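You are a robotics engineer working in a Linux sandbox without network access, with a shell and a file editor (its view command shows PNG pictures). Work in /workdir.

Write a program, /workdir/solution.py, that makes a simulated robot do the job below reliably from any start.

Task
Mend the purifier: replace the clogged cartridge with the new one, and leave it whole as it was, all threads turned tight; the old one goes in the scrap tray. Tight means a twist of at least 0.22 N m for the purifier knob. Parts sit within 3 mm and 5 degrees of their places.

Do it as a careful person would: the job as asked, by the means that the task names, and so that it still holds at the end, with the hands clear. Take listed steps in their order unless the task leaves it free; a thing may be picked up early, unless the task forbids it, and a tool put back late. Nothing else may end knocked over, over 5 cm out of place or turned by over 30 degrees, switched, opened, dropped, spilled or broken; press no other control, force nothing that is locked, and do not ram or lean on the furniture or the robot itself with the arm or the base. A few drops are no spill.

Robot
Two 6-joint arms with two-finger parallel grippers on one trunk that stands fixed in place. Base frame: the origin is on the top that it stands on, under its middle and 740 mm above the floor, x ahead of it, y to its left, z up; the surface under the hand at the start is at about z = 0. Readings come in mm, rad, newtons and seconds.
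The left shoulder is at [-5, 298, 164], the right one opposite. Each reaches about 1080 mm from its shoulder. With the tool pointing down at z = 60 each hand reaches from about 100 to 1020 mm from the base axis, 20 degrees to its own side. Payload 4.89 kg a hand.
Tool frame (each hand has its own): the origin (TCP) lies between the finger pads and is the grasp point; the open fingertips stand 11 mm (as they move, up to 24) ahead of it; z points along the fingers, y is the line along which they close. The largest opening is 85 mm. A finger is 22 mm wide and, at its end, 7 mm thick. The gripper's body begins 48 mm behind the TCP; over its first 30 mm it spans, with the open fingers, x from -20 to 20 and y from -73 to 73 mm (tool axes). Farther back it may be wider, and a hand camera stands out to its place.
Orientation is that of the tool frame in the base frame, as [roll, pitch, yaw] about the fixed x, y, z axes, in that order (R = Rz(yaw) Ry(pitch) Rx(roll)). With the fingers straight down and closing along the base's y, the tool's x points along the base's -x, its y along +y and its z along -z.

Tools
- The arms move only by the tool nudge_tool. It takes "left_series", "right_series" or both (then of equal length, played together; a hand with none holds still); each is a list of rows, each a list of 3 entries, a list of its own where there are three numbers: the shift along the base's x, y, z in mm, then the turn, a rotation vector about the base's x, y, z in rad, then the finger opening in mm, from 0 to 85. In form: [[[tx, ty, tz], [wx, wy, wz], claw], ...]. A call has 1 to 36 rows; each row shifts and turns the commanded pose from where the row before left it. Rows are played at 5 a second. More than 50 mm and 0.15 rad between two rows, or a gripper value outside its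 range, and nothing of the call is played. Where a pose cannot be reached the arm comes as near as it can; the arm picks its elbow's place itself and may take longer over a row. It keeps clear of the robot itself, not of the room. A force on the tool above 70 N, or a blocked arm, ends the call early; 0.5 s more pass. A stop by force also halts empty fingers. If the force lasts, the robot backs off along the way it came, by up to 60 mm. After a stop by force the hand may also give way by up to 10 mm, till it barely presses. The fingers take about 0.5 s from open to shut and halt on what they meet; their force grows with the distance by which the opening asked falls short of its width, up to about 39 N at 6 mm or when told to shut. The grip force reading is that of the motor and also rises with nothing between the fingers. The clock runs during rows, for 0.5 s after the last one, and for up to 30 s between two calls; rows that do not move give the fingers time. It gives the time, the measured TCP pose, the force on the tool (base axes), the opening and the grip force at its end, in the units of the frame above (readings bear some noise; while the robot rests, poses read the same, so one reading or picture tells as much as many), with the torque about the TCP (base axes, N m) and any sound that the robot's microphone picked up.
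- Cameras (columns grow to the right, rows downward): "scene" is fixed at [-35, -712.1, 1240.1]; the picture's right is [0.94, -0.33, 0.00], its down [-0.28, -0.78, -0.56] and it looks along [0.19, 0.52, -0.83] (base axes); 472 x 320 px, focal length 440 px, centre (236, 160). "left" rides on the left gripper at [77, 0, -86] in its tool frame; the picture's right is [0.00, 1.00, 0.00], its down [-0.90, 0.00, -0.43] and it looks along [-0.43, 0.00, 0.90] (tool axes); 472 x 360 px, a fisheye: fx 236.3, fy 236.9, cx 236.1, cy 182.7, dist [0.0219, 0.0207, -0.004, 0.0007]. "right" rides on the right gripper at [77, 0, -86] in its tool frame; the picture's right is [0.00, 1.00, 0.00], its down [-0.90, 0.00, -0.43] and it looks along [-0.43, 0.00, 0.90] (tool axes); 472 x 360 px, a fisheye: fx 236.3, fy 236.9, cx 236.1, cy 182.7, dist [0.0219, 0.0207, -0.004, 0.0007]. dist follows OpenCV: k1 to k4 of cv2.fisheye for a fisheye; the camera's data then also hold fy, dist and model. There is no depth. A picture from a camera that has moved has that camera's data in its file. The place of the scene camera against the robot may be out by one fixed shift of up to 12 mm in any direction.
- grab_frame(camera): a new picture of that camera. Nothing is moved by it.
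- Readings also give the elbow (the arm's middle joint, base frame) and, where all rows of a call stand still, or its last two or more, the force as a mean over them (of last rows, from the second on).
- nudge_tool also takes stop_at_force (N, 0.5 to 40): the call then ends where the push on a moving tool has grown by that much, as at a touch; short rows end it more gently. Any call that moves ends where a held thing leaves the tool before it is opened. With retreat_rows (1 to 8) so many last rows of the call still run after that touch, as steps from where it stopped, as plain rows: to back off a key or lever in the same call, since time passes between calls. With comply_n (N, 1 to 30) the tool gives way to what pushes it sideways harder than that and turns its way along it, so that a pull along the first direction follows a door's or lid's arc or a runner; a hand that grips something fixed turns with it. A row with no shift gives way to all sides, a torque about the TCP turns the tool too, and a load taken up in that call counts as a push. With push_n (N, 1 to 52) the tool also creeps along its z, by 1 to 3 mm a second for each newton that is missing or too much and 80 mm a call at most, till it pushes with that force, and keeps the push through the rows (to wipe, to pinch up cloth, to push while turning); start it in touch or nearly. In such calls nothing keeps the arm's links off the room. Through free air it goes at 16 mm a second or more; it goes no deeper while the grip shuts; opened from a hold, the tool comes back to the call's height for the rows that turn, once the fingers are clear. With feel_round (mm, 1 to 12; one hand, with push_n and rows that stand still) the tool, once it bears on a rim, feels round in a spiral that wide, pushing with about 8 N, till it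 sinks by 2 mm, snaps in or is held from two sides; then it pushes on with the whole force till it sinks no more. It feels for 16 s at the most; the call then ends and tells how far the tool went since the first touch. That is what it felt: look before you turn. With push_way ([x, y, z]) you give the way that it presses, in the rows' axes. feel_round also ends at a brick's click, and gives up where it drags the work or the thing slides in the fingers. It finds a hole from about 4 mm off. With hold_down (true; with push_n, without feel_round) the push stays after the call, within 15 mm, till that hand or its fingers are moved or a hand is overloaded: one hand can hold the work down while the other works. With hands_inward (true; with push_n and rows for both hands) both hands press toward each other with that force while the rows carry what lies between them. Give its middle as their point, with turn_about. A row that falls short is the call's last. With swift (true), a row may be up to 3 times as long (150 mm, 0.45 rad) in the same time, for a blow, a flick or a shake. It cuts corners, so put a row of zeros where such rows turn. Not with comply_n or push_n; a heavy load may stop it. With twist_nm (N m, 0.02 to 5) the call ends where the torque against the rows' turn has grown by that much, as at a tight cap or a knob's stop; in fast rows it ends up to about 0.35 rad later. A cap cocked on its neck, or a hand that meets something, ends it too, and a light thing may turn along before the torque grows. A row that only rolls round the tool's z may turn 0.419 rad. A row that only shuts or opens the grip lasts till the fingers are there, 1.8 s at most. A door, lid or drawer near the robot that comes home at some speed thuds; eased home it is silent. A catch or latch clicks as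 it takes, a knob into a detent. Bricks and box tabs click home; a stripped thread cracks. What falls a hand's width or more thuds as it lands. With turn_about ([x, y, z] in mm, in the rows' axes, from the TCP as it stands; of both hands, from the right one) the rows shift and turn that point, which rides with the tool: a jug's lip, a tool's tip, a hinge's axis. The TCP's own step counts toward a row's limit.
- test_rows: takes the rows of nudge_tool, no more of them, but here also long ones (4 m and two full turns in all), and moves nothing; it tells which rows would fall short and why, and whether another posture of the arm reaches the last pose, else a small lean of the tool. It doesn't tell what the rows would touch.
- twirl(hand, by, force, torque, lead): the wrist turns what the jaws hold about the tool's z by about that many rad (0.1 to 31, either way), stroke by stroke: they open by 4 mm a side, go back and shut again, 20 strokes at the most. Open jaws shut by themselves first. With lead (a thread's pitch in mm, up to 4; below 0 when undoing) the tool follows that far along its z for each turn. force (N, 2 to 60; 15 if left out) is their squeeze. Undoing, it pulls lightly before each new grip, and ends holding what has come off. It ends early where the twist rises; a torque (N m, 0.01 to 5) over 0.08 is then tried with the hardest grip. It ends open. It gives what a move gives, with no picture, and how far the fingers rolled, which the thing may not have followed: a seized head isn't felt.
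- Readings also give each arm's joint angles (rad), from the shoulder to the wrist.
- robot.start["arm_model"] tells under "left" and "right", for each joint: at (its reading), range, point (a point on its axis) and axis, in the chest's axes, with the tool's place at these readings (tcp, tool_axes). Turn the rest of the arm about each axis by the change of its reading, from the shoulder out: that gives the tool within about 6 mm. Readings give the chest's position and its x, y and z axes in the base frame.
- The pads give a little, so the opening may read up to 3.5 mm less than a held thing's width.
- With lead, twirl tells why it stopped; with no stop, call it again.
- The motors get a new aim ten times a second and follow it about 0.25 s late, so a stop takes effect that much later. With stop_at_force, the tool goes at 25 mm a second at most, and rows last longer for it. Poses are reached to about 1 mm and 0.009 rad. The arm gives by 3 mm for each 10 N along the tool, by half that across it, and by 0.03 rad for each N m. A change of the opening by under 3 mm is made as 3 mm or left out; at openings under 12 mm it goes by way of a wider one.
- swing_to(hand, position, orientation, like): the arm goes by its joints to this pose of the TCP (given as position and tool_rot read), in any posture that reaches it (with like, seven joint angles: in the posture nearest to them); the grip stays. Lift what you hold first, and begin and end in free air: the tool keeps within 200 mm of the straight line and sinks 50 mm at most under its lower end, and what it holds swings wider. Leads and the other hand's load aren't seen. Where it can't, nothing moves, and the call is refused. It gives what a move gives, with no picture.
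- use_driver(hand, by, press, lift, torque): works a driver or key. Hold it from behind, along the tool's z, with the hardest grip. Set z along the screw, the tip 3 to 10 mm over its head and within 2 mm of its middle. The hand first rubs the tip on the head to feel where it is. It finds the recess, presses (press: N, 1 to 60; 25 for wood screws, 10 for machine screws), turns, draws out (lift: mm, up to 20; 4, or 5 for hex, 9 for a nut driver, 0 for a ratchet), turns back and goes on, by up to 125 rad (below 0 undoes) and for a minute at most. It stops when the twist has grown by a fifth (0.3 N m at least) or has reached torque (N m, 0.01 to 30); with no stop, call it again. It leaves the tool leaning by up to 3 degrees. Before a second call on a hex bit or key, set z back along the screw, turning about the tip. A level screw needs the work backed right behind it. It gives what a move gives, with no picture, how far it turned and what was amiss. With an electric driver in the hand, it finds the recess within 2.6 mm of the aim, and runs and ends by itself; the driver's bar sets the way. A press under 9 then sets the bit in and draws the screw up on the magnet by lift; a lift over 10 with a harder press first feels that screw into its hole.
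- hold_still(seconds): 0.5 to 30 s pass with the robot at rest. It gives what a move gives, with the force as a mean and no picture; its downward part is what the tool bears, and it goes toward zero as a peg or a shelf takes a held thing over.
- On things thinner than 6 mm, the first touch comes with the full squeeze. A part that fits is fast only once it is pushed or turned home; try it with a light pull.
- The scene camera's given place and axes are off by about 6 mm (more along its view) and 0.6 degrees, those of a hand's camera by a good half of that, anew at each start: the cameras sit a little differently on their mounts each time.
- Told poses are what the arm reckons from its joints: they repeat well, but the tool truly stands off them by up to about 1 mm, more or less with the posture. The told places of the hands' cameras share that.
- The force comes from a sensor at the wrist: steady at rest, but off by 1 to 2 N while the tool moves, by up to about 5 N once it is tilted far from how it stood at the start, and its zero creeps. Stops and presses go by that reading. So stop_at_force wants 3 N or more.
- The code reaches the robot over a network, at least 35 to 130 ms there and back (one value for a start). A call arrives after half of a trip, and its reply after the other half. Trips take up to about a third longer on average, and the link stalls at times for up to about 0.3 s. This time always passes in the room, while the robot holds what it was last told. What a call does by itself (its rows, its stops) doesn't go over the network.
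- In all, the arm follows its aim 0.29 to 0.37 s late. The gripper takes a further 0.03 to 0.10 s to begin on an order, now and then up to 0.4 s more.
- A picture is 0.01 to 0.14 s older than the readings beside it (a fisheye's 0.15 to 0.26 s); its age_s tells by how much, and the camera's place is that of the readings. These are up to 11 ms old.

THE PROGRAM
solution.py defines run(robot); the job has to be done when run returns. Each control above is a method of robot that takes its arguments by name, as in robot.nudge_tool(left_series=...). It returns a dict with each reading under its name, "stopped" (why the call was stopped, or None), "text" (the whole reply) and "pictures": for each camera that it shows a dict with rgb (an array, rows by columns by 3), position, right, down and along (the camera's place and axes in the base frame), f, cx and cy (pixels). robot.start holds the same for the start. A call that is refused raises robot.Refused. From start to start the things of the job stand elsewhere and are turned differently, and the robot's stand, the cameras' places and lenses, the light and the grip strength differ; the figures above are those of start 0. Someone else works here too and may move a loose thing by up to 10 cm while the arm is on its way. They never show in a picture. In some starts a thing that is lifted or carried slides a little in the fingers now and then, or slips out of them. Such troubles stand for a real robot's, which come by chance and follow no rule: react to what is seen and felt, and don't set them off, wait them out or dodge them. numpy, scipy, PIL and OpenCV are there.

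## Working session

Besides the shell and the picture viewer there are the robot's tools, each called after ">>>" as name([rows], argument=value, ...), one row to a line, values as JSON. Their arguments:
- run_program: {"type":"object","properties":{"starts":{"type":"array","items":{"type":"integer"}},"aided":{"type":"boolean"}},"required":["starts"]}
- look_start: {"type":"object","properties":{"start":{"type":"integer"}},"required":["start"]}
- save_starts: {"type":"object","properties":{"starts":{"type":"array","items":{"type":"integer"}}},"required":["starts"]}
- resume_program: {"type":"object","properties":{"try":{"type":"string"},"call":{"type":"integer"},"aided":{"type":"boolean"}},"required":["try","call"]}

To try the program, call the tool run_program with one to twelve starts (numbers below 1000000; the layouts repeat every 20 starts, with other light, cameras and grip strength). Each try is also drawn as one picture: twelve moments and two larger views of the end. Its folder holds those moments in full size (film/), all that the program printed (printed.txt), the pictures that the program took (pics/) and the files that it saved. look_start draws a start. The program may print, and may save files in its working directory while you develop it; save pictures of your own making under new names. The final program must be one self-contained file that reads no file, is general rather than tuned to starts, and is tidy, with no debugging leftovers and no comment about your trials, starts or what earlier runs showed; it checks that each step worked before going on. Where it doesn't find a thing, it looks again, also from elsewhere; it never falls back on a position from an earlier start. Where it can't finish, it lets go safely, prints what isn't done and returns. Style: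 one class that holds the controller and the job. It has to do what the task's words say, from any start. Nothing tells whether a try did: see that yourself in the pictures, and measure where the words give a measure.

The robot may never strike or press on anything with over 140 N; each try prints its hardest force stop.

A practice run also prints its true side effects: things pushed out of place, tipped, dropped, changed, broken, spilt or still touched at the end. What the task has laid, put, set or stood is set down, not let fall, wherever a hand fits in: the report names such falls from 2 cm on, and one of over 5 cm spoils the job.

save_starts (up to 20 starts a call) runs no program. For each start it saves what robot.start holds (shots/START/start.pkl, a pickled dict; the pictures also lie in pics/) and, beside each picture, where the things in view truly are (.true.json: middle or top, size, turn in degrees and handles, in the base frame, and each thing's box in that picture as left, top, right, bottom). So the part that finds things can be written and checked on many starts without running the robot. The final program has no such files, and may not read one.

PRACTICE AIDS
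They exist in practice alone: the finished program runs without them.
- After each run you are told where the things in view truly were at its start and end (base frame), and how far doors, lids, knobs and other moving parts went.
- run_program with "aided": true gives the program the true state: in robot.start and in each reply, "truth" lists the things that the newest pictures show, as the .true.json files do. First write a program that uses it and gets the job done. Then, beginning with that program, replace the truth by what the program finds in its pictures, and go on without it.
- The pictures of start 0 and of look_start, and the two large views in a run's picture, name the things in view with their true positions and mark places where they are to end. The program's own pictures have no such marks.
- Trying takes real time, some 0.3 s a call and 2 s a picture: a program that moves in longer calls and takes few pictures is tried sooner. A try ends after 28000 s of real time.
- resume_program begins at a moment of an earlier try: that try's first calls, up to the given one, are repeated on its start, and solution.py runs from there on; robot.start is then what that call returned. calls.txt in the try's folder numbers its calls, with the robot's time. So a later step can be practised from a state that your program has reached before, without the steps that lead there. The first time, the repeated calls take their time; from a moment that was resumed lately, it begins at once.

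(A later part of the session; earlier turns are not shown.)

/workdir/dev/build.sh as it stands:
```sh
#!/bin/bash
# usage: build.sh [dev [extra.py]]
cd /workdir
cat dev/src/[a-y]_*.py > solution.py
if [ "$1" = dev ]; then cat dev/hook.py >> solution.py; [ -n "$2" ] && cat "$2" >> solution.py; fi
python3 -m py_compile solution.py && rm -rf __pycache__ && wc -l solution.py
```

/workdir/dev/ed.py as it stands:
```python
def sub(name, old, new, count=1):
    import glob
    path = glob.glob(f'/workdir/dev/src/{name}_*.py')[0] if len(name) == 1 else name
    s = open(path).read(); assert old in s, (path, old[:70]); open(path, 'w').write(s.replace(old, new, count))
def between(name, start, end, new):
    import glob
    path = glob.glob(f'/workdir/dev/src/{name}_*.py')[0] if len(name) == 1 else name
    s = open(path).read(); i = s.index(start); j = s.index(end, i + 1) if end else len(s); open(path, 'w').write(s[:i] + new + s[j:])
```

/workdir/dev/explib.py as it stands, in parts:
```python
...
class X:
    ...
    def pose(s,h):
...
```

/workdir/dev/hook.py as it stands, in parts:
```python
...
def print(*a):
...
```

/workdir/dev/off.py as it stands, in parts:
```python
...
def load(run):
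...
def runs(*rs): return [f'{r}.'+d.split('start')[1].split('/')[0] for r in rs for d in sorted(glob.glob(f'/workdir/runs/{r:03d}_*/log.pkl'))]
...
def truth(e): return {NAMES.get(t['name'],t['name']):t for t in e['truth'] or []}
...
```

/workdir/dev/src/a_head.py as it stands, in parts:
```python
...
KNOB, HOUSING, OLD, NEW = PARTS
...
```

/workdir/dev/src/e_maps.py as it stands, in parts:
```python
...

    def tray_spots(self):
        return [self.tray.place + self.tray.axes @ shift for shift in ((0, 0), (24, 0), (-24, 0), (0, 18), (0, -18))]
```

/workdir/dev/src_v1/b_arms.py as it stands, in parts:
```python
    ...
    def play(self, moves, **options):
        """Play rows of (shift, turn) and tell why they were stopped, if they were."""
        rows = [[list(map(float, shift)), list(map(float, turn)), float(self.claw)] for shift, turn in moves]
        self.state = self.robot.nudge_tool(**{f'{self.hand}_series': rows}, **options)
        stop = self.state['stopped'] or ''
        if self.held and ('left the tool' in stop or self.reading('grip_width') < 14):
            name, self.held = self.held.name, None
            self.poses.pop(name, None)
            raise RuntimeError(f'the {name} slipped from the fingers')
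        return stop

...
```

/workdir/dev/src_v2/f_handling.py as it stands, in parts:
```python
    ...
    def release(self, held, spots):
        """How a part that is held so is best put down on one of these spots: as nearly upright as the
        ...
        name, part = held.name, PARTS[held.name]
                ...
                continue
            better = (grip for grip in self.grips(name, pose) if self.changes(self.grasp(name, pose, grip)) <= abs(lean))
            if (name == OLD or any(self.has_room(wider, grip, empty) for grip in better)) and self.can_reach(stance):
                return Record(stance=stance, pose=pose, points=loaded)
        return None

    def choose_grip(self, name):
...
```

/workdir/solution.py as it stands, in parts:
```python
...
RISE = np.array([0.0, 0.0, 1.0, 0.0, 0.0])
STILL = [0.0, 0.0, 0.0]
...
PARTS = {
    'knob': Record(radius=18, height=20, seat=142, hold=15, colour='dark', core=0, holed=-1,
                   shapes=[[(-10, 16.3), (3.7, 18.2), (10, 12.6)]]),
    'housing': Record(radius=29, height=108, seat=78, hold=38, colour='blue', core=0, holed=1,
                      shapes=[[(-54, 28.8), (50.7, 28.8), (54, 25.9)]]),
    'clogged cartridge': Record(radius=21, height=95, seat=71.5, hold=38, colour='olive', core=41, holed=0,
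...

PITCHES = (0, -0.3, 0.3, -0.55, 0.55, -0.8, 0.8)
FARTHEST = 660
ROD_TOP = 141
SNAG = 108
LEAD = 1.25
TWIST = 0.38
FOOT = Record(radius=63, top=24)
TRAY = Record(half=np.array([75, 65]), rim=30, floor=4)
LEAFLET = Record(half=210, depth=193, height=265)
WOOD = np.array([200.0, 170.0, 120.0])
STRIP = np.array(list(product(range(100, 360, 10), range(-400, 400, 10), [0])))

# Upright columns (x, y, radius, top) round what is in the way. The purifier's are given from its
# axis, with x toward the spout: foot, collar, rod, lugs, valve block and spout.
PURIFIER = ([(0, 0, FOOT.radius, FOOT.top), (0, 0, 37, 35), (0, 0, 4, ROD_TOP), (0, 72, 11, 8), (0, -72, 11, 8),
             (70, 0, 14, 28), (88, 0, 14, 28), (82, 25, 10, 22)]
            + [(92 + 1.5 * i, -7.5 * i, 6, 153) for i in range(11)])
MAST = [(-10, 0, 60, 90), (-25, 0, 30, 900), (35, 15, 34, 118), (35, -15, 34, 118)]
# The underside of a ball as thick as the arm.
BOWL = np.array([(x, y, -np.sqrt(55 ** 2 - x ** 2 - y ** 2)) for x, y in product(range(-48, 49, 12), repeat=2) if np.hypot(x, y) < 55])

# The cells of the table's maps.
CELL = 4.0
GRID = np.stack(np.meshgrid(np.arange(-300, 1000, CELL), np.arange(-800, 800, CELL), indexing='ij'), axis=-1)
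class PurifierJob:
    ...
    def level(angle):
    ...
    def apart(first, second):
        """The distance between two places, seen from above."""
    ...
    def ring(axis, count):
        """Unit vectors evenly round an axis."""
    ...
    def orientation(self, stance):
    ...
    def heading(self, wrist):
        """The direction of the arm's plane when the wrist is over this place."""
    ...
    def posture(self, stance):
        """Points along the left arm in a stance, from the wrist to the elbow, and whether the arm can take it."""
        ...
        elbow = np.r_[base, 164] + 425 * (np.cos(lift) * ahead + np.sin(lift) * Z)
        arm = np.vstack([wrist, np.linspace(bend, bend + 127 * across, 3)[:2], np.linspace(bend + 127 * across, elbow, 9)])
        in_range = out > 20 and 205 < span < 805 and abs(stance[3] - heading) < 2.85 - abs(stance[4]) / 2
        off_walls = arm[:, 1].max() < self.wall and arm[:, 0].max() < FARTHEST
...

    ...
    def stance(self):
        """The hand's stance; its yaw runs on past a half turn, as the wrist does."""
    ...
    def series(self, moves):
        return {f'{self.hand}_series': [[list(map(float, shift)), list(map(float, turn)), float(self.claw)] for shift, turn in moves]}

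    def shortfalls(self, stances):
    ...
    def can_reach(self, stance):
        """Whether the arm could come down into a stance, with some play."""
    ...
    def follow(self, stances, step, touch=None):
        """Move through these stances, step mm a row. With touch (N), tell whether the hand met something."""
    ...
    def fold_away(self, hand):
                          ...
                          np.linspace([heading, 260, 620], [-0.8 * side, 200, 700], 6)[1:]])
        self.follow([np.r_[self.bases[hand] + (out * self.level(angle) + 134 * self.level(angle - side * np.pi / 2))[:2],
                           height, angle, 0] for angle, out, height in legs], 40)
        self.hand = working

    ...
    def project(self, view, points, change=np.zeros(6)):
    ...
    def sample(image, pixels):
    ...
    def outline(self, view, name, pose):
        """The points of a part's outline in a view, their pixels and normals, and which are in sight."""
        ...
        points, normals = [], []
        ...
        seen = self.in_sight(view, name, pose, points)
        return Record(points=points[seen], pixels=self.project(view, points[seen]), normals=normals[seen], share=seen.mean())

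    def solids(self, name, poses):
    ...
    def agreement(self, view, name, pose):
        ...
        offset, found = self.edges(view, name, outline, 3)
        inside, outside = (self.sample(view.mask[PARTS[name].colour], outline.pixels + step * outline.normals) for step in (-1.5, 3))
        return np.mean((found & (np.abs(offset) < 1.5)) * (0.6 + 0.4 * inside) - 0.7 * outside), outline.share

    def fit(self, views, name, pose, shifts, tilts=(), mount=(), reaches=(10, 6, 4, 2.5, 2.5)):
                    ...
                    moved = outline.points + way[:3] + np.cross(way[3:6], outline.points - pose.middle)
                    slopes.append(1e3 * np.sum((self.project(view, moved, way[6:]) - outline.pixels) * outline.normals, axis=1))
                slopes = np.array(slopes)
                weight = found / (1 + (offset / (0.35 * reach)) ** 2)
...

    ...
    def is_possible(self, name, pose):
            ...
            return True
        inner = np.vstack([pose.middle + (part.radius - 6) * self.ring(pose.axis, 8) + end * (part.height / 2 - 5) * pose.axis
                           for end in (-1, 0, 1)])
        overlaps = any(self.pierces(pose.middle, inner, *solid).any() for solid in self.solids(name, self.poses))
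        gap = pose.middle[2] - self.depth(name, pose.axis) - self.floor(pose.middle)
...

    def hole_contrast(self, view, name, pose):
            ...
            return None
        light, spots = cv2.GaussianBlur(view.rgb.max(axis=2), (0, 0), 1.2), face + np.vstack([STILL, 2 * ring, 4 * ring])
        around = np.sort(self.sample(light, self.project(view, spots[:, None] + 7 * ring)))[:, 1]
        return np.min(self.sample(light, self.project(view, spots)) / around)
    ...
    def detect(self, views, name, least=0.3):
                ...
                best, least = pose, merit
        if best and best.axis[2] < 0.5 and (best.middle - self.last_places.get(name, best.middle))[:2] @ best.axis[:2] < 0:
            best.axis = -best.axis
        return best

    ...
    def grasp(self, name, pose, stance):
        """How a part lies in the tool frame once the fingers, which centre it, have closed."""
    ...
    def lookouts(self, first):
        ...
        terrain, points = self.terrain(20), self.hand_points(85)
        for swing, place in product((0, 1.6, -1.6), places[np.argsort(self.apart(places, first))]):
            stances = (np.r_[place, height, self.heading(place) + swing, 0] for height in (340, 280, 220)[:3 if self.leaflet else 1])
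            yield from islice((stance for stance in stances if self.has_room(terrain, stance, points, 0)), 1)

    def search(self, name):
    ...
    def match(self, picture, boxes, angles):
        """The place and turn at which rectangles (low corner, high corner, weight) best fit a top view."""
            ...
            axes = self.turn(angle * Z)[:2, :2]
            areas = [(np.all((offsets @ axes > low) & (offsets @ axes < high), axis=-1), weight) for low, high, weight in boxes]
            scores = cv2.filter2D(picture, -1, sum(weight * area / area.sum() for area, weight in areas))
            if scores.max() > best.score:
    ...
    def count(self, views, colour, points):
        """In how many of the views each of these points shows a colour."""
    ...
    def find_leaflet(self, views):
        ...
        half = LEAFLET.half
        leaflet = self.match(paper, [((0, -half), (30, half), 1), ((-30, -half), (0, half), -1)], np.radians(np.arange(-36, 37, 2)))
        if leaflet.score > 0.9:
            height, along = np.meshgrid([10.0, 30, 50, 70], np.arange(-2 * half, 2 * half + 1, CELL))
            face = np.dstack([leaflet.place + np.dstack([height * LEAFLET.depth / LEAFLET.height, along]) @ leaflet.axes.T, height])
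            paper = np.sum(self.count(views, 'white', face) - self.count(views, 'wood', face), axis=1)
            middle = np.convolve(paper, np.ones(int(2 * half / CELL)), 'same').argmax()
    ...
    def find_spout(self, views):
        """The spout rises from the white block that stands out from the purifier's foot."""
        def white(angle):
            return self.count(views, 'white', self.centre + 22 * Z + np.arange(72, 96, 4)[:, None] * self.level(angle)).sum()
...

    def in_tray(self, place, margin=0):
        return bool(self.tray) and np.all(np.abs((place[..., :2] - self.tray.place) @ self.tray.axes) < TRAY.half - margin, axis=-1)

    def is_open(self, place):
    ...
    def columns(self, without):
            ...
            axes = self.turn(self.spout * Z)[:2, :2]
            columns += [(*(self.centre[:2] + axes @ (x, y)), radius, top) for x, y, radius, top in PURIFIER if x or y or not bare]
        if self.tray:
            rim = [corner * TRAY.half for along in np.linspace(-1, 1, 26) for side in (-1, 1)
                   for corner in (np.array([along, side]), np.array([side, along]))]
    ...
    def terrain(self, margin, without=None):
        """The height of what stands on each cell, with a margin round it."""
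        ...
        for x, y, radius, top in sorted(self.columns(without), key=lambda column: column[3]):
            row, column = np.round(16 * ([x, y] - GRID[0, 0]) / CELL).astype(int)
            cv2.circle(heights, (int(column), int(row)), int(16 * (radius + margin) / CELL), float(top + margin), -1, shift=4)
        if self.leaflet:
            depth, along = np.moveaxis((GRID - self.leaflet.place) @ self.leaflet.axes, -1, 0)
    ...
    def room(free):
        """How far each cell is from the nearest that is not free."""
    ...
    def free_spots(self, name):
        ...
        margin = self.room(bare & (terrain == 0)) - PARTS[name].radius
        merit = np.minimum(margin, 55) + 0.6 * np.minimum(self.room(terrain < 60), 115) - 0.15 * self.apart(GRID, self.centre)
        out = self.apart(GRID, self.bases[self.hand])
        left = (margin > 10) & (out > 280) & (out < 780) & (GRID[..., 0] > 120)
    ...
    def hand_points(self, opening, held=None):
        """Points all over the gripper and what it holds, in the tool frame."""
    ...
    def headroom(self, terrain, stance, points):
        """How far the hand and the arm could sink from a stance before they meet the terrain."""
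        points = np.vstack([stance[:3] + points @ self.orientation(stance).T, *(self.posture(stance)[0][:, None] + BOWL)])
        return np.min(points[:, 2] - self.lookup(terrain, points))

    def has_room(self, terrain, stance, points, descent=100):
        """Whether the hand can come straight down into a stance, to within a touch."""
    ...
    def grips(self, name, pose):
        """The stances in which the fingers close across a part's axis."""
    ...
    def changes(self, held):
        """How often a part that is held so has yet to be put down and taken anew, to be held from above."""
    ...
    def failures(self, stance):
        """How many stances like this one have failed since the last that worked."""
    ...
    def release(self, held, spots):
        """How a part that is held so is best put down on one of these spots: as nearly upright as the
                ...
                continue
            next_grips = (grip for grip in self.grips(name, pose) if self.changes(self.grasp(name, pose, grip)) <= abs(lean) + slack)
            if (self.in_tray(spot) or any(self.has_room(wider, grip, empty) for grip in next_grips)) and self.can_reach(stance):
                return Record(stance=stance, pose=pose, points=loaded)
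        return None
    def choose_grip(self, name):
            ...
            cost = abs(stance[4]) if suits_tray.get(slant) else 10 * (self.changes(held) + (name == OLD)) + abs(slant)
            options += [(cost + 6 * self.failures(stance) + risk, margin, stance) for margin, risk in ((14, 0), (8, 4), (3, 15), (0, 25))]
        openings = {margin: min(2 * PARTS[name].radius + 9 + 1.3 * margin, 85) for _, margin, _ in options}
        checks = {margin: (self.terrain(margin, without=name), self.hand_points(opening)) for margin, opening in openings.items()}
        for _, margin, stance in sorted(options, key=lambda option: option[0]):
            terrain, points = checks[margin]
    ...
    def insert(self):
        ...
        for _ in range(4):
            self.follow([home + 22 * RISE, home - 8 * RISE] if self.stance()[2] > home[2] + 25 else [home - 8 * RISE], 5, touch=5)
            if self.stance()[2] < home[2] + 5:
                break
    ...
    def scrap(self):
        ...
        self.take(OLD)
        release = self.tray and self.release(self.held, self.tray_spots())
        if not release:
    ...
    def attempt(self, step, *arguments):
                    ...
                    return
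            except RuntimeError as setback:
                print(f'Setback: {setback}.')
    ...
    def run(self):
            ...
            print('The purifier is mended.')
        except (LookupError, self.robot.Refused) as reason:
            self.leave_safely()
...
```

```bash
cd /workdir/dev && python3 - <<'E'
from ed import *
sub('a','''BOWL = np.array([(x, y, -np.sqrt(55 ** 2 - x ** 2 - y ** 2)) for x, y in product(range(-48, 49, 12), repeat=2) if np.hypot(x, y) < 55])''',
'''BOWL = np.array([(x, y, -np.sqrt(55 ** 2 - x ** 2 - y ** 2))
                 for x, y in product(range(-48, 49, 12), repeat=2) if np.hypot(x, y) < 55])''')
between('a','PITCHES = (','# Upright columns','''
ROD_TOP = 141
SNAG = 108  # the height of the housing's open end when it hangs on the rod
LEAD = 1.25  # the pitch of the knob's thread
TWIST = 0.38  # N m, with a good margin over the 0.22 that counts as tight
FOOT = Record(radius=63, top=24)
TRAY = Record(half=np.array([75, 65]), rim=30, floor=4)
LEAFLET = Record(half=210, depth=193, height=265)

PITCHES = (0, -0.3, 0.3, -0.55, 0.55, -0.8, 0.8)
FARTHEST = 660  # how far ahead the arm may go
WOOD = np.array([200.0, 170.0, 120.0])
STRIP = np.array(list(product(range(100, 360, 10), range(-400, 400, 10), [0])))  # mostly bare table

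'''.lstrip('\n'))
sub('b','''        arm = np.vstack([wrist, np.linspace(bend, bend + 127 * across, 3)[:2], np.linspace(bend + 127 * across, elbow, 9)])
''','''        arm = np.vstack([wrist, bend, bend + 64 * across, np.linspace(bend + 127 * across, elbow, 9)])
''')
sub('b','''        return {f'{self.hand}_series': [[list(map(float, shift)), list(map(float, turn)), float(self.claw)] for shift, turn in moves]}
''','''        rows = [[list(map(float, shift)), list(map(float, turn)), float(self.claw)] for shift, turn in moves]
        return {f'{self.hand}_series': rows}
''')
between('b','''        self.follow([np.r_[self.bases[hand] + (out''','''        self.hand = working''','''        places = [out * self.level(angle) + 134 * self.level(angle - side * np.pi / 2) for angle, out, _ in legs]
        self.follow(np.c_[self.bases[hand] + np.array(places)[:, :2], legs[:, 2], legs[:, 0], np.zeros(len(legs))], 40)
''')
sub('c','''        return Record(points=points[seen], pixels=self.project(view, points[seen]), normals=normals[seen], share=seen.mean())
''','''        points, normals = points[seen], normals[seen]
        return Record(points=points, pixels=self.project(view, points), normals=normals, share=seen.mean())
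''')
sub('c','''        inside, outside = (self.sample(view.mask[PARTS[name].colour], outline.pixels + step * outline.normals) for step in (-1.5, 3))
''','''        mask = view.mask[PARTS[name].colour]
        inside, outside = (self.sample(mask, outline.pixels + step * outline.normals) for step in (-1.5, 3))
''')
sub('c','''                    slopes.append(1e3 * np.sum((self.project(view, moved, way[6:]) - outline.pixels) * outline.normals, axis=1))
''','''                    drift = self.project(view, moved, way[6:]) - outline.pixels
                    slopes.append(1e3 * np.sum(drift * outline.normals, axis=1))
''')
sub('d','''        inner = np.vstack([pose.middle + (part.radius - 6) * self.ring(pose.axis, 8) + end * (part.height / 2 - 5) * pose.axis
                           for end in (-1, 0, 1)])
''','''        waist = pose.middle + (part.radius - 6) * self.ring(pose.axis, 8)
        inner = np.vstack([waist + end * (part.height / 2 - 5) * pose.axis for end in (-1, 0, 1)])
''')
sub('d','''        light, spots = cv2.GaussianBlur(view.rgb.max(axis=2), (0, 0), 1.2), face + np.vstack([STILL, 2 * ring, 4 * ring])
''','''        light = cv2.GaussianBlur(view.rgb.max(axis=2), (0, 0), 1.2)
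        spots = face + np.vstack([STILL, 2 * ring, 4 * ring])
''')
sub('d','''        if best and best.axis[2] < 0.5 and (best.middle - self.last_places.get(name, best.middle))[:2] @ best.axis[:2] < 0:
            best.axis = -best.axis
''','''        if best and best.axis[2] < 0.5 and name in self.last_places:
            best.axis = best.axis * np.copysign(1, (best.middle - self.last_places[name])[:2] @ best.axis[:2])
''')
sub('d','''        for swing, place in product((0, 1.6, -1.6), places[np.argsort(self.apart(places, first))]):
            stances = (np.r_[place, height, self.heading(place) + swing, 0] for height in (340, 280, 220)[:3 if self.leaflet else 1])
''','''        for swing, place in product((0, 1.6, -1.6), places[np.argsort(self.apart(places, first))]):
            heights = (340, 280, 220) if self.leaflet else (340,)
            stances = (np.r_[place, height, self.heading(place) + swing, 0] for height in heights)
''')
sub('e','''            areas = [(np.all((offsets @ axes > low) & (offsets @ axes < high), axis=-1), weight) for low, high, weight in boxes]
''','''            local = offsets @ axes
            areas = [(np.all((local > low) & (local < high), axis=-1), weight) for low, high, weight in boxes]
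''')
sub('e','''        leaflet = self.match(paper, [((0, -half), (30, half), 1), ((-30, -half), (0, half), -1)], np.radians(np.arange(-36, 37, 2)))
''','''        edge = [((0, -half), (30, half), 1), ((-30, -half), (0, half), -1)]
        leaflet = self.match(paper, edge, np.radians(np.arange(-36, 37, 2)))
''')
sub('e','''            face = np.dstack([leaflet.place + np.dstack([height * LEAFLET.depth / LEAFLET.height, along]) @ leaflet.axes.T, height])
''','''            depth = height * LEAFLET.depth / LEAFLET.height
            face = np.dstack([leaflet.place + np.dstack([depth, along]) @ leaflet.axes.T, height])
''')
between('e','''        def white(angle):''','''    def in_tray''','''        def white(*angles):
            block = [self.centre + 22 * Z + out * self.level(angle) for angle in angles for out in range(72, 96, 4)]
            return self.count(views, 'white', np.array(block)).sum()

        self.spout = max(np.radians(np.arange(0, 360, 3)),
                         key=lambda angle: white(angle - 0.06, angle + 0.06) - white(angle - 0.4, angle + 0.4))

''')
sub('e','''        return bool(self.tray) and np.all(np.abs((place[..., :2] - self.tray.place) @ self.tray.axes) < TRAY.half - margin, axis=-1)
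''','''        if not self.tray:
            return False
        return np.all(np.abs((place[..., :2] - self.tray.place) @ self.tray.axes) < TRAY.half - margin, axis=-1)
''')
sub('e','''            columns += [(*(self.centre[:2] + axes @ (x, y)), radius, top) for x, y, radius, top in PURIFIER if x or y or not bare]
''','''            columns += [(*(self.centre[:2] + axes @ (x, y)), radius, top)
                        for x, y, radius, top in PURIFIER if x or y or not bare]
''')
sub('e','''            row, column = np.round(16 * ([x, y] - GRID[0, 0]) / CELL).astype(int)
            cv2.circle(heights, (int(column), int(row)), int(16 * (radius + margin) / CELL), float(top + margin), -1, shift=4)
''','''            row, column, size = (round(16 * length / CELL) for length in (*([x, y] - GRID[0, 0]), radius + margin))
            cv2.circle(heights, (column, row), size, float(top + margin), -1, shift=4)
''')
sub('e','''        merit = np.minimum(margin, 55) + 0.6 * np.minimum(self.room(terrain < 60), 115) - 0.15 * self.apart(GRID, self.centre)
''','''        elbow_room = self.room(terrain < 60)
        merit = np.minimum(margin, 55) + 0.6 * np.minimum(elbow_room, 115) - 0.15 * self.apart(GRID, self.centre)
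''')
sub('f','''        points = np.vstack([stance[:3] + points @ self.orientation(stance).T, *(self.posture(stance)[0][:, None] + BOWL)])
''','''        arm = self.posture(stance)[0][:, None] + BOWL
        points = np.vstack([stance[:3] + points @ self.orientation(stance).T, *arm])
''')
between('f','''            next_grips = (grip''','''                return Record(stance=stance, pose=pose''','''            better = (grip for grip in self.grips(name, pose)
                      if self.changes(self.grasp(name, pose, grip)) <= abs(lean) + slack)
            suitable = self.in_tray(spot) or any(self.has_room(wider, grip, empty) for grip in better)
            if suitable and self.can_reach(stance):
''')
between('f','''            options += [(cost + 6''','''        for _, margin, stance in sorted(options''','''            options += [(cost + 6 * self.failures(stance) + risk, margin, stance) for margin, risk in RISKS.items()]
        openings = {margin: min(2 * PARTS[name].radius + 9 + 1.3 * margin, 85) for margin in RISKS}
        checks = {margin: (self.terrain(margin, without=name), self.hand_points(openings[margin])) for margin in RISKS}
''')
sub('a','''FARTHEST = 660''','''RISKS = {14: 0, 8: 4, 3: 15, 0: 25}  # what a grip costs with so much room round the hand
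FARTHEST = 660''')
sub('g','''            self.follow([home + 22 * RISE, home - 8 * RISE] if self.stance()[2] > home[2] + 25 else [home - 8 * RISE], 5, touch=5)
''','''            depths = (-22, 8) if self.stance()[2] > home[2] + 25 else (8,)
            self.follow([home - depth * RISE for depth in depths], 5, touch=5)
''')
E
cd ..; dev/build.sh dev; dev/build.sh; awk 'length>120' solution.py | wc -l; python3 - <<'E'
import ast,re
s=open('/workdir/solution.py').read(); t=ast.parse(s)
names=[n.name for n in ast.walk(t) if isinstance(n,ast.FunctionDef)]
print([n for n in names if len(re.findall(r'\b'+n+r'\b',s))<2])
for n in re.findall(r'^([A-Z_]+) =',s,re.M)+['islice','suppress','product','re']:
    if len(re.findall(r'\b'+n+r'\b',s))<2: print('unused',n)
E
cd dev; cat plansim.py | head -50
```

```text
1440 solution.py
1312 solution.py
0
['__init__']
"""play the regrasp planning offline from random fallen poses"""
import sys; sys.path.insert(0,'/workdir/dev')
from off import *
import time
from multiprocessing import Pool
def one(r):
    rng=np.random.default_rng(1); L=load(r)
    i=[i for i,e in enumerate(L) if e['job']['held'] and e['job']['held'].name==HOUSING and e['job']['spout'] is not None]
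    if not i: return []
    j,v=full(r,i[0]); j.held=None; base=copy.deepcopy(j.poses); out=[]
    for name,kind in [(KNOB,'down'),(KNOB,'lying'),(HOUSING,'lying'),(HOUSING,'down'),(OLD,'lying'),(NEW,'lying')]*int(sys.argv[2]):
        j.poses=copy.deepcopy(base); part=PARTS[name]
        if name==KNOB: j.poses={HOUSING:j.seated(HOUSING),NEW:j.seated(NEW)}
        elif name!=HOUSING: j.poses[HOUSING]=Record(middle=np.r_[next(j.free_spots(HOUSING)),54],axis=Z); j.poses.pop(OLD)
        j.poses.pop(name,None); room=j.room(j.terrain(0)==0)
        while True:
            p=j.centre[:2]+rng.normal(0,130,2); axis=-Z if kind=='down' else j.level(rng.uniform(0,7))
            m=np.r_[p,j.depth(name,axis)]
            pts=m+np.linspace(-1,1,5)[:,None]*axis*max(part.height/2-part.radius,0)
            if p[0]>20 and j.lookup(room,pts).min()>part.radius+2 and j.is_open(m): break
        j.poses[name]=first=Record(middle=m,axis=axis); res='loop'; t=time.process_time(); worst=0
        for n in range(7):
            plan=j.choose_grip(name)
            if not plan:
                res='shove' if j.choose_shove(name) else 'nogrip'; break
            held=j.grasp(name,j.poses.pop(name),plan.stance)
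            if (j.release(held,j.tray_spots()) if name==OLD else not j.changes(held)): res='ok'; break
            t1=time.process_time(); rel=j.release(held,list(j.free_spots(name))); worst=max(worst,time.process_time()-t1)
            if not rel: res='noroom'; break
            j.poses[name]=rel.pose
            if abs(rel.pose.axis[2])>.9: rel.pose.axis=Z*np.sign(rel.pose.axis[2])
        out.append((r,name,kind,res,n,first.middle,first.axis,worst))
    return out
if __name__=='__main__':
    R=sum(Pool(2).map(one,eval(sys.argv[1]),1),[])
    from collections import Counter
    for key in sorted({x[1:3] for x in R}): print(key,sorted(Counter(x[3]+str(x[4]) for x in R if x[1:3]==key).items()),'worst s %.1f'%max(x[7] for x in R if x[1:3]==key))
    for x in R:
        if x[3] not in('ok','shove'): print(*x[:7])
```

```bash
cd /workdir && dev/build.sh dev
```

```text
1440 solution.py
```

>>> run_program(starts=[71,72,73,74,75,76,77,78,79,63,67,69], aided=true)

```text
start 71: the program ran to its end; ended at 659 s after 193 calls; force stops 0; side effects: none; picture: runs/027_start71/film.png
truly, at the start (base frame, mm): new cartridge middle [230.0, -283.0, 48.0], turned -125.0 degrees; purifier housing middle [285.0, -130.0, 78.0], turned -90.0 degrees; purifier knob middle [285.0, -130.0, 142.0], turned -90.0 degrees; scrap tray top [237.0, 196.0, 4.0], turned 122.0 degrees; purifier leaflet middle [577.0, 72.0, 133.0], turned -87.0 degrees
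truly, at the end (base frame, mm): purifier housing middle [285.0, -130.0, 78.0], turned -88.0 degrees; purifier knob middle [285.0, -130.0, 142.0], turned 29.0 degrees; clogged cartridge middle [252.0, 204.0, 52.0], turned -90.0 degrees; scrap tray top [237.0, 196.0, 4.0], turned 122.0 degrees; purifier leaflet middle [577.0, 72.0, 133.0], turned -87.0 degrees
The purifier is mended.
cpu 10.8 time 659.2 calls 193

start 72: the program ran to its end; ended at 640 s after 190 calls; force stops 0; side effects: none; picture: runs/027_start72/film.png
truly, at the start (base frame, mm): new cartridge middle [234.0, -283.0, 48.0], turned -175.0 degrees; purifier housing middle [285.0, -80.0, 78.0], turned -90.0 degrees; purifier knob middle [285.0, -80.0, 142.0], turned -90.0 degrees; scrap tray top [189.0, 171.0, 4.0], turned 119.0 degrees; purifier leaflet middle [553.0, 215.0, 133.0], turned -89.0 degrees
truly, at the end (base frame, mm): purifier housing middle [285.0, -80.0, 78.0], turned -86.0 degrees; purifier knob middle [285.0, -80.0, 142.0], turned 36.0 degrees; clogged cartridge middle [190.0, 170.0, 52.0], turned -165.0 degrees; scrap tray top [189.0, 171.0, 4.0], turned 119.0 degrees; scrap tray middle [189.0, 171.0, 15.0], turned -61.0 degrees
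The purifier is mended.
cpu 10.5 time 640.0 calls 190

start 73: the program ran to its end; ended at 641 s after 191 calls; force stops 0; side effects: none; picture: runs/027_start73/film.png
truly, at the start (base frame, mm): new cartridge middle [219.0, -254.0, 48.0], turned 116.0 degrees; purifier housing middle [285.0, -130.0, 78.0], turned -90.0 degrees; purifier knob middle [285.0, -130.0, 142.0], turned -90.0 degrees; scrap tray top [201.0, 235.0, 4.0], turned 61.0 degrees; purifier leaflet middle [577.0, 60.0, 133.0], turned -99.0 degrees
truly, at the end (base frame, mm): purifier housing middle [285.0, -130.0, 78.0], turned -89.0 degrees; purifier knob middle [285.0, -130.0, 142.0], turned 44.0 degrees; clogged cartridge middle [205.0, 236.0, 52.0], turned -180.0 degrees; scrap tray top [201.0, 235.0, 4.0], turned 61.0 degrees; purifier leaflet middle [577.0, 60.0, 133.0], turned -99.0 degrees
Setback: the knob slipped from the fingers.
The purifier is mended.
cpu 12.8 time 640.8 calls 191

start 74: the program ran to its end; ended at 667 s after 200 calls; force stops 0; side effects: none; picture: runs/027_start74/film.png
truly, at the start (base frame, mm): new cartridge middle [283.0, -309.0, 48.0], turned -128.0 degrees; purifier housing middle [285.0, -80.0, 78.0], turned -90.0 degrees; purifier knob middle [285.0, -80.0, 142.0], turned -90.0 degrees; scrap tray top [192.0, 277.0, 4.0], turned 121.0 degrees; purifier leaflet middle [578.0, 74.0, 133.0], turned -69.0 degrees
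truly, at the end (base frame, mm): purifier housing middle [285.0, -80.0, 78.0], turned -89.0 degrees; purifier knob middle [285.0, -80.0, 142.0], turned 34.0 degrees; clogged cartridge middle [192.0, 277.0, 52.0], turned 85.0 degrees; scrap tray top [192.0, 277.0, 4.0], turned 121.0 degrees; purifier leaflet middle [578.0, 74.0, 133.0], turned -69.0 degrees
The purifier is mended.
cpu 11.3 time 667.0 calls 200

start 75: the program ran to its end; ended at 635 s after 198 calls; force stops 0; side effects: none; picture: runs/027_start75/film.png
truly, at the start (base frame, mm): new cartridge middle [283.0, -180.0, 48.0], turned -168.0 degrees; purifier housing middle [285.0, -30.0, 78.0], turned -90.0 degrees; purifier knob middle [285.0, -30.0, 142.0], turned -90.0 degrees; scrap tray top [243.0, 283.0, 4.0], turned 92.0 degrees; purifier leaflet middle [657.0, 219.0, 133.0], turned -89.0 degrees
truly, at the end (base frame, mm): purifier housing middle [285.0, -30.0, 78.0], turned -90.0 degrees; purifier knob middle [285.0, -30.0, 142.0], turned 21.0 degrees; clogged cartridge middle [240.0, 284.0, 52.0], turned 180.0 degrees; scrap tray top [243.0, 283.0, 4.0], turned 92.0 degrees
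The purifier is mended.
cpu 11.0 time 634.6 calls 198

start 76: the program ran to its end; ended at 644 s after 199 calls; force stops 0; side effects: none; picture: runs/027_start76/film.png
truly, at the start (base frame, mm): new cartridge middle [254.0, -313.0, 48.0], turned 12.0 degrees; purifier housing middle [285.0, -30.0, 78.0], turned -90.0 degrees; purifier knob middle [285.0, -30.0, 142.0], turned -90.0 degrees; scrap tray top [171.0, 214.0, 4.0], turned 125.0 degrees; purifier leaflet middle [595.0, 182.0, 133.0], turned -102.0 degrees
truly, at the end (base frame, mm): purifier housing middle [286.0, -30.0, 78.0], turned -89.0 degrees; purifier knob middle [285.0, -30.0, 142.0], turned 28.0 degrees; clogged cartridge middle [170.0, 215.0, 52.0], turned 165.0 degrees; scrap tray top [171.0, 214.0, 4.0], turned 125.0 degrees; scrap tray middle [171.0, 214.0, 15.0], turned -55.0 degrees
The purifier is mended.
cpu 9.8 time 643.9 calls 199

start 77: the program ran to its end; ended at 673 s after 194 calls; force stops 0; side effects: none; picture: runs/027_start77/film.png
truly, at the start (base frame, mm): new cartridge middle [237.0, -257.0, 48.0], turned 96.0 degrees; purifier housing middle [235.0, -80.0, 78.0], turned -90.0 degrees; purifier knob middle [235.0, -80.0, 142.0], turned -90.0 degrees; scrap tray top [123.0, 264.0, 4.0], turned 108.0 degrees; purifier leaflet middle [500.0, -5.0, 133.0], turned -101.0 degrees
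truly, at the end (base frame, mm): purifier housing middle [235.0, -79.0, 78.0], turned -91.0 degrees; purifier knob middle [235.0, -80.0, 142.0], turned -41.0 degrees; clogged cartridge middle [123.0, 268.0, 52.0], turned -15.0 degrees; scrap tray top [123.0, 264.0, 4.0], turned 108.0 degrees; purifier leaflet middle [500.0, -5.0, 133.0], turned -101.0 degrees
The purifier is mended.
cpu 12.1 time 673.1 calls 194

start 78: the program ran to its end; ended at 641 s after 200 calls; force stops 0; side effects: none; picture: runs/027_start78/film.png
truly, at the start (base frame, mm): new cartridge middle [354.0, -332.0, 48.0], turned 79.0 degrees; purifier housing middle [285.0, -80.0, 78.0], turned -90.0 degrees; purifier knob middle [285.0, -80.0, 142.0], turned -90.0 degrees; scrap tray top [282.0, 206.0, 4.0], turned 61.0 degrees; purifier leaflet middle [588.0, 83.0, 133.0], turned -88.0 degrees
truly, at the end (base frame, mm): purifier housing middle [286.0, -81.0, 78.0], turned -90.0 degrees; purifier knob middle [285.0, -80.0, 142.0], turned 21.0 degrees; clogged cartridge middle [286.0, 208.0, 52.0], turned -90.0 degrees; scrap tray top [282.0, 206.0, 4.0], turned 61.0 degrees; purifier leaflet middle [588.0, 83.0, 133.0], turned -88.0 degrees; scrap tray middle [282.0, 206.0, 15.0], turned -119.0 degrees
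The purifier is mended.
cpu 11.2 time 641.4 calls 200

start 79: the program ran to its end; ended at 654 s after 204 calls; force stops 0; side effects: none; picture: runs/027_start79/film.png
truly, at the start (base frame, mm): new cartridge middle [214.0, -357.0, 48.0], turned -82.0 degrees; purifier housing middle [235.0, -30.0, 78.0], turned -90.0 degrees; purifier knob middle [235.0, -30.0, 142.0], turned -90.0 degrees; scrap tray top [247.0, 175.0, 4.0], turned 62.0 degrees; purifier leaflet middle [544.0, 236.0, 133.0], turned -89.0 degrees; scrap tray middle [247.0, 175.0, 15.0], turned -118.0 degrees
truly, at the end (base frame, mm): purifier housing middle [235.0, -31.0, 78.0], turned -89.0 degrees; purifier knob middle [235.0, -30.0, 142.0], turned -59.0 degrees; clogged cartridge middle [260.0, 196.0, 52.0], turned -90.0 degrees; scrap tray top [247.0, 175.0, 4.0], turned 62.0 degrees; scrap tray middle [247.0, 175.0, 15.0], turned -118.0 degrees
The purifier is mended.
cpu 9.6 time 653.9 calls 204

start 63: the program ran to its end; ended at 668 s after 219 calls; force stops 0; side effects: none; picture: runs/027_start63/film.png
truly, at the start (base frame, mm): new cartridge middle [294.0, -176.0, 48.0], turned 86.0 degrees; purifier housing middle [235.0, -80.0, 78.0], turned -90.0 degrees; purifier knob middle [235.0, -80.0, 142.0], turned -90.0 degrees; scrap tray top [215.0, 195.0, 4.0], turned 122.0 degrees; purifier leaflet middle [536.0, -34.0, 133.0], turned -71.0 degrees
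truly, at the end (base frame, mm): purifier housing middle [236.0, -80.0, 78.0], turned -91.0 degrees; purifier knob middle [235.0, -80.0, 142.0], turned 33.0 degrees; clogged cartridge middle [217.0, 194.0, 52.0], turned -165.0 degrees; scrap tray top [215.0, 195.0, 4.0], turned 122.0 degrees; purifier leaflet middle [536.0, -34.0, 133.0], turned -71.0 degrees; scrap tray middle [215.0, 195.0, 15.0], turned -58.0 degrees
The purifier is mended.
cpu 12.4 time 667.7 calls 219

start 67: the program ran to its end; ended at 769 s after 282 calls; force stops 0; side effects: none; picture: runs/027_start67/film.png
truly, at the start (base frame, mm): new cartridge middle [265.0, -168.0, 48.0], turned -91.0 degrees; purifier housing middle [185.0, -80.0, 78.0], turned -90.0 degrees; purifier knob middle [185.0, -80.0, 142.0], turned -90.0 degrees; scrap tray top [201.0, 283.0, 4.0], turned 81.0 degrees; purifier leaflet middle [543.0, 2.0, 133.0], turned -86.0 degrees
truly, at the end (base frame, mm): purifier housing middle [186.0, -80.0, 78.0], turned -94.0 degrees; purifier knob middle [185.0, -80.0, 142.0], turned 28.0 degrees; clogged cartridge middle [200.0, 285.0, 52.0], turned 90.0 degrees; scrap tray top [201.0, 283.0, 4.0], turned 81.0 degrees; purifier leaflet middle [543.0, 2.0, 133.0], turned -86.0 degrees
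Setback: the new cartridge slipped from the fingers.
The purifier is mended.
cpu 16.4 time 768.9 calls 282

start 69: the program ran to its end; ended at 634 s after 192 calls; force stops 0; side effects: none; picture: runs/027_start69/film.png
truly, at the start (base frame, mm): new cartridge middle [137.0, -231.0, 48.0], turned -102.0 degrees; purifier housing middle [285.0, -30.0, 78.0], turned -90.0 degrees; purifier knob middle [285.0, -30.0, 142.0], turned -90.0 degrees; scrap tray top [263.0, 345.0, 4.0], turned 86.0 degrees; purifier leaflet middle [546.0, 215.0, 133.0], turned -83.0 degrees
truly, at the end (base frame, mm): purifier housing middle [285.0, -31.0, 78.0], turned -90.0 degrees; purifier knob middle [285.0, -30.0, 142.0], turned 30.0 degrees; clogged cartridge middle [265.0, 343.0, 52.0], turned -166.0 degrees; scrap tray top [263.0, 345.0, 4.0], turned 86.0 degrees; purifier leaflet middle [546.0, 215.0, 133.0], turned -83.0 degrees
The purifier is mended.
cpu 11.0 time 633.7 calls 192
```

```bash
cd /workdir/dev && cat > t.py <<'E'
from off import *
for r in runs(26,27):
    L=pickle.load(open(glob.glob(f'/workdir/runs/0{r[:2]}_start{r[3:]}/log.pkl')[0],'rb'))
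    c=np.array(truth(L[10])[KNOB]['centre'][:2]) if KNOB in truth(L[10]) else None
    seen=[(np.array(truth(e)[NEW]['centre'])-[*c,0],truth(e)[NEW]['tilt']) for e in L if NEW in truth(e) and np.linalg.norm(np.array(truth(e)[NEW]['centre'][:2])-c)<8 and truth(e)[NEW]['centre'][2]<90]
    T=truth(L[-1])
    print(r,'cartridge',seen and (seen[0],seen[-1]),'housing',HOUSING in T and (np.array(T[HOUSING]['centre'])-[*c,0],T[HOUSING]['tilt']))
E
python3 t.py; python3 -c "
import pickle
L=pickle.load(open('/workdir/runs/027_start71/log.pkl','rb'))
for t in L[-1]['truth']: print(t)"
```

```text
26.43 cartridge ((array([ 0.,  0., 72.]), 0), (array([ 0.,  0., 72.]), 0)) housing (array([-1., -1., 78.]), 0)
26.47 cartridge ((array([ 0., -1., 72.]), 0), (array([ 0.,  0., 72.]), 0)) housing (array([ 0., -1., 78.]), 0)
26.49 cartridge ((array([-1.,  0., 72.]), 0), (array([-1.,  0., 72.]), 0)) housing (array([ 0., -1., 78.]), 0)
26.53 cartridge ((array([ 0.,  0., 72.]), 0), (array([ 0.,  0., 72.]), 0)) housing (array([ 0., -1., 78.]), 0)
26.60 cartridge ((array([ 0.,  0., 72.]), 0), (array([ 0.,  0., 72.]), 0)) housing (array([ 0.,  0., 78.]), 0)
26.61 cartridge ((array([ 0.,  0., 72.]), 0), (array([ 0.,  0., 72.]), 0)) housing (array([ 0.,  0., 78.]), 0)
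26.62 cartridge ((array([ 0.,  0., 72.]), 0), (array([ 0.,  0., 72.]), 0)) housing (array([ 0., -1., 78.]), 0)
26.64 cartridge ((array([ 1.,  0., 72.]), 0), (array([ 1.,  0., 72.]), 0)) housing (array([ 1.,  0., 78.]), 0)
26.65 cartridge ((array([ 0.,  0., 72.]), 0), (array([ 0.,  0., 72.]), 0)) housing (array([ 0.,  0., 78.]), 0)
26.66 cartridge ((array([ 0.,  0., 72.]), 0), (array([ 0.,  0., 72.]), 0)) housing (array([ 1.,  0., 78.]), 0)
26.68 cartridge ((array([ 0.,  0., 72.]), 0), (array([ 0.,  0., 72.]), 0)) housing (array([ 0.,  1., 78.]), 0)
26.70 cartridge [] housing (array([ 0.,  0., 78.]), 0)
27.63 cartridge ((array([ 0.,  1., 72.]), 0), (array([ 0.,  1., 72.]), 0)) housing (array([ 1.,  0., 78.]), 0)
27.67 cartridge ((array([ 0.,  0., 72.]), 0), (array([ 0.,  0., 72.]), 0)) housing (array([ 1.,  0., 78.]), 0)
27.69 cartridge ((array([ 0.,  0., 72.]), 0), (array([ 0.,  0., 72.]), 0)) housing (array([ 0., -1., 78.]), 0)
27.71 cartridge ((array([ 0.,  0., 72.]), 0), (array([ 0.,  0., 72.]), 0)) housing (array([ 0.,  0., 78.]), 0)
27.72 cartridge ((array([ 0.,  0., 72.]), 0), (array([ 0.,  0., 72.]), 0)) housing (array([ 0.,  0., 78.]), 0)
27.73 cartridge ((array([ 0.,  0., 72.]), 0), (array([ 0.,  0., 72.]), 0)) housing (array([ 0.,  0., 78.]), 0)
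27.74 cartridge ((array([ 0.,  0., 72.]), 0), (array([ 0.,  0., 72.]), 0)) housing (array([ 0.,  0., 78.]), 0)
27.75 cartridge ((array([ 0.,  0., 72.]), 0), (array([ 0.,  0., 72.]), 0)) housing (array([ 0.,  0., 78.]), 0)
27.76 cartridge ((array([-1.,  0., 72.]), 0), (array([-1.,  0., 72.]), 0)) housing (array([ 1.,  0., 78.]), 0)
27.77 cartridge ((array([ 0.,  0., 72.]), 0), (array([ 0.,  0., 72.]), 0)) housing (array([ 0.,  1., 78.]), 0)
27.78 cartridge ((array([ 0.,  0., 72.]), 0), (array([ 0.,  0., 72.]), 0)) housing (array([ 1., -1., 78.]), 0)
27.79 cartridge ((array([ 0.,  1., 72.]), 0), (array([ 0.,  1., 72.]), 0)) housing (array([ 0., -1., 78.]), 0)
{'name': 'new cartridge', 'centre': [285.0, -130.0, 72.0], 'size': [42.0, 42.0, 95.0], 'yaw': -128.0, 'tilt': 0, 'foot_top_z': [24.0, 119.0]}
{'name': 'purifier housing', 'centre': [285.0, -130.0, 78.0], 'size': [58.0, 58.0, 108.0], 'yaw': -88.0, 'tilt': 0, 'foot_top_z': [24.0, 132.0]}
{'name': 'purifier knob', 'centre': [285.0, -130.0, 142.0], 'size': [36.0, 36.0, 20.0], 'yaw': 29.0, 'tilt': 0, 'foot_top_z': [132.0, 152.0]}
{'name': 'clogged cartridge', 'centre': [252.0, 204.0, 52.0], 'size': [42.0, 42.0, 95.0], 'yaw': -90.0, 'tilt': 0, 'foot_top_z': [4.0, 99.0]}
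{'name': 'scrap tray', 'top': [237.0, 196.0, 4.0], 'size': [140.0, 120.0], 'yaw': 122.0}
{'name': 'purifier leaflet', 'centre': [577.0, 72.0, 133.0], 'size': [420.0, 193.0, 265.0], 'yaw': -87.0, 'tilt': 0, 'foot_top_z': [0.0, 265.0]}
```

```bash
cd /workdir/dev && rm -f t.py && python3 - <<'E'
from ed import *
between('e','    def tray_spots(self):',None,'''    def tray_spots(self):
        shifts = ((0, 0), (24, 0), (-24, 0), (0, 18), (0, -18))
        return [self.tray.place + self.tray.axes @ shift for shift in shifts if self.tray]

''')
sub('g',"release = self.tray and self.release(self.held, self.tray_spots())","release = self.release(self.held, self.tray_spots())")
sub('g',"            except RuntimeError as setback:","            except (RuntimeError, self.robot.Refused) as setback:")
sub('g',"        except (LookupError, self.robot.Refused) as reason:","        except LookupError as reason:")
E
cd ..; dev/build.sh; sed -n 1,90p solution.py; tail -5 dev/src/e_maps.py; grep -n "self.poses\[" solution.py
```

```text
1313 solution.py
"""Replace the cartridge of a counter-top water purifier.

One hand undoes the knob, sets knob and housing aside, takes the clogged cartridge to the scrap
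tray, fits the new one and closes the purifier again, while the other arm waits out of the way.
Everything is found with the hand camera, by fitting the outlines of the known shapes. A part that
slips from the fingers is looked for, stood up and taken again.

Lengths are in mm and angles in rad. A stance of the hand is [x, y, z, yaw, pitch]; the pose of a
part is its middle and the axis toward its top.
"""
import re
from contextlib import suppress
from itertools import islice, product
from types import SimpleNamespace as Record

import cv2
import numpy as np
from scipy.spatial.transform import Rotation

X, Y, Z = np.eye(3)
RISE = np.array([0.0, 0.0, 1.0, 0.0, 0.0])
STILL = [0.0, 0.0, 0.0]
SIDES = {'left': 1, 'right': -1}

# The loose parts. A shape is a stack of circles (height over the part's middle, radius) in the
# part's colour, and core is the half length of what lies between two shapes; seat is the height of
# the part's middle in the purifier; hold is where the TCP takes it, over its middle; holed is the end
# (1 top, -1 bottom) that has a small hole in it, or 0 where both ends are alike.
CAPS = [[(41, 20.2), (47.5, 20.7)], [(-47.5, 20.7), (-41, 20.2)]]
PARTS = {
    'knob': Record(radius=18, height=20, seat=142, hold=15, colour='dark', core=0, holed=-1,
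                   shapes=[[(-10, 16.3), (3.7, 18.2), (10, 12.6)]]),
    'housing': Record(radius=29, height=108, seat=78, hold=38, colour='blue', core=0, holed=1,
                      shapes=[[(-54, 28.8), (50.7, 28.8), (54, 25.9)]]),
    'clogged cartridge': Record(radius=21, height=95, seat=71.5, hold=38, colour='olive', core=41, holed=0,
                                shapes=CAPS),
    'new cartridge': Record(radius=21, height=95, seat=71.5, hold=38, colour='green', core=41, holed=0,
                            shapes=CAPS),
}
KNOB, HOUSING, OLD, NEW = PARTS

ROD_TOP = 141
SNAG = 108  # the height of the housing's open end when it hangs on the rod
LEAD = 1.25  # the pitch of the knob's thread
TWIST = 0.38  # N m, with a good margin over the 0.22 that counts as tight
FOOT = Record(radius=63, top=24)
TRAY = Record(half=np.array([75, 65]), rim=30, floor=4)
LEAFLET = Record(half=210, depth=193, height=265)

PITCHES = (0, -0.3, 0.3, -0.55, 0.55, -0.8, 0.8)
RISKS = {14: 0, 8: 4, 3: 15, 0: 25}  # what a grip costs with so much room round the hand
FARTHEST = 660  # how far ahead the arm may go
WOOD = np.array([200.0, 170.0, 120.0])
STRIP = np.array(list(product(range(100, 360, 10), range(-400, 400, 10), [0])))  # mostly bare table

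# Upright columns (x, y, radius, top) round what is in the way. The purifier's are given from its
# axis, with x toward the spout: foot, collar, rod, lugs, valve block and spout.
PURIFIER = ([(0, 0, FOOT.radius, FOOT.top), (0, 0, 37, 35), (0, 0, 4, ROD_TOP), (0, 72, 11, 8), (0, -72, 11, 8),
             (70, 0, 14, 28), (88, 0, 14, 28), (82, 25, 10, 22)]
            + [(92 + 1.5 * i, -7.5 * i, 6, 153) for i in range(11)])
MAST = [(-10, 0, 60, 90), (-25, 0, 30, 900), (35, 15, 34, 118), (35, -15, 34, 118)]

# The underside of a ball as thick as the arm.
BOWL = np.array([(x, y, -np.sqrt(55 ** 2 - x ** 2 - y ** 2))
                 for x, y in product(range(-48, 49, 12), repeat=2) if np.hypot(x, y) < 55])

# The cells of the table's maps.
CELL = 4.0
GRID = np.stack(np.meshgrid(np.arange(-300, 1000, CELL), np.arange(-800, 800, CELL), indexing='ij'), axis=-1)


class PurifierJob:
    def __init__(self, robot):
        self.robot = robot
        self.state = robot.start
        self.hand = 'left'
        self.claw = 85.0
        chest, axes = np.array(self.state['chest position']), np.array(self.state['chest axes'])
        self.bases = {hand: (chest + self.state['arm_model'][hand]['point'][0] @ axes)[:2] for hand in SIDES}
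        self.wall = self.bases['left'][1] + 85
        self.mount, self.cast, self.exposure = np.zeros(6), None, 1.0
        self.table = np.zeros(GRID.shape[:2], bool)
        self.centre = self.spout = self.tray = self.leaflet = self.held = self.round = None
        self.poses, self.last_places = {}, {}
        self.shunned = []

    # ------------------------------------------------------------------ geometry

    @staticmethod
    def turn(vector):

    def tray_spots(self):
        shifts = ((0, 0), (24, 0), (-24, 0), (0, 18), (0, -18))
        return [self.tray.place + self.tray.axes @ shift for shift in shifts if self.tray]

607:            self.poses[name] = self.right_way_up(view, name, pose)
608:            self.last_places[name] = pose.middle - 50 * self.poses[name].axis
666:        return self.poses[name]
778:        bare = without in self.poses and self.on_rod(self.poses[without])
957:        pose, options, suits_tray = self.poses[name], [], {}
975:        pose, part, options = self.poses[name], PARTS[name], []
994:        pose = self.poses[name]
1004:        self.poses[name].middle = self.poses[name].middle + push[:3]
1009:            near = other != name and self.apart(pose.middle, self.poses[name].middle) < 110 and not self.on_rod(pose)
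1026:                del self.poses[name]
1031:                del self.poses[name]
1033:                stance = plan.stance + np.r_[self.poses[name].middle - planned.middle, 0, 0]
1041:        stance, planned = self.approach(name), self.poses[name]
1049:        self.settle(stance + np.r_[(self.poses[name].middle - planned.middle) * [1, 1, 0], 0, 0])
1058:        pose = self.poses[name]
1066:        del self.poses[name]
1083:        self.poses[name] = pose
1087:            del self.poses[name]
1155:        pose = self.poses[name]
1176:        self.poses[KNOB], self.held = self.seated(KNOB), None
1199:            self.poses[NEW] = cartridge
1229:        return self.in_tray(self.poses[OLD].middle, 15)
```

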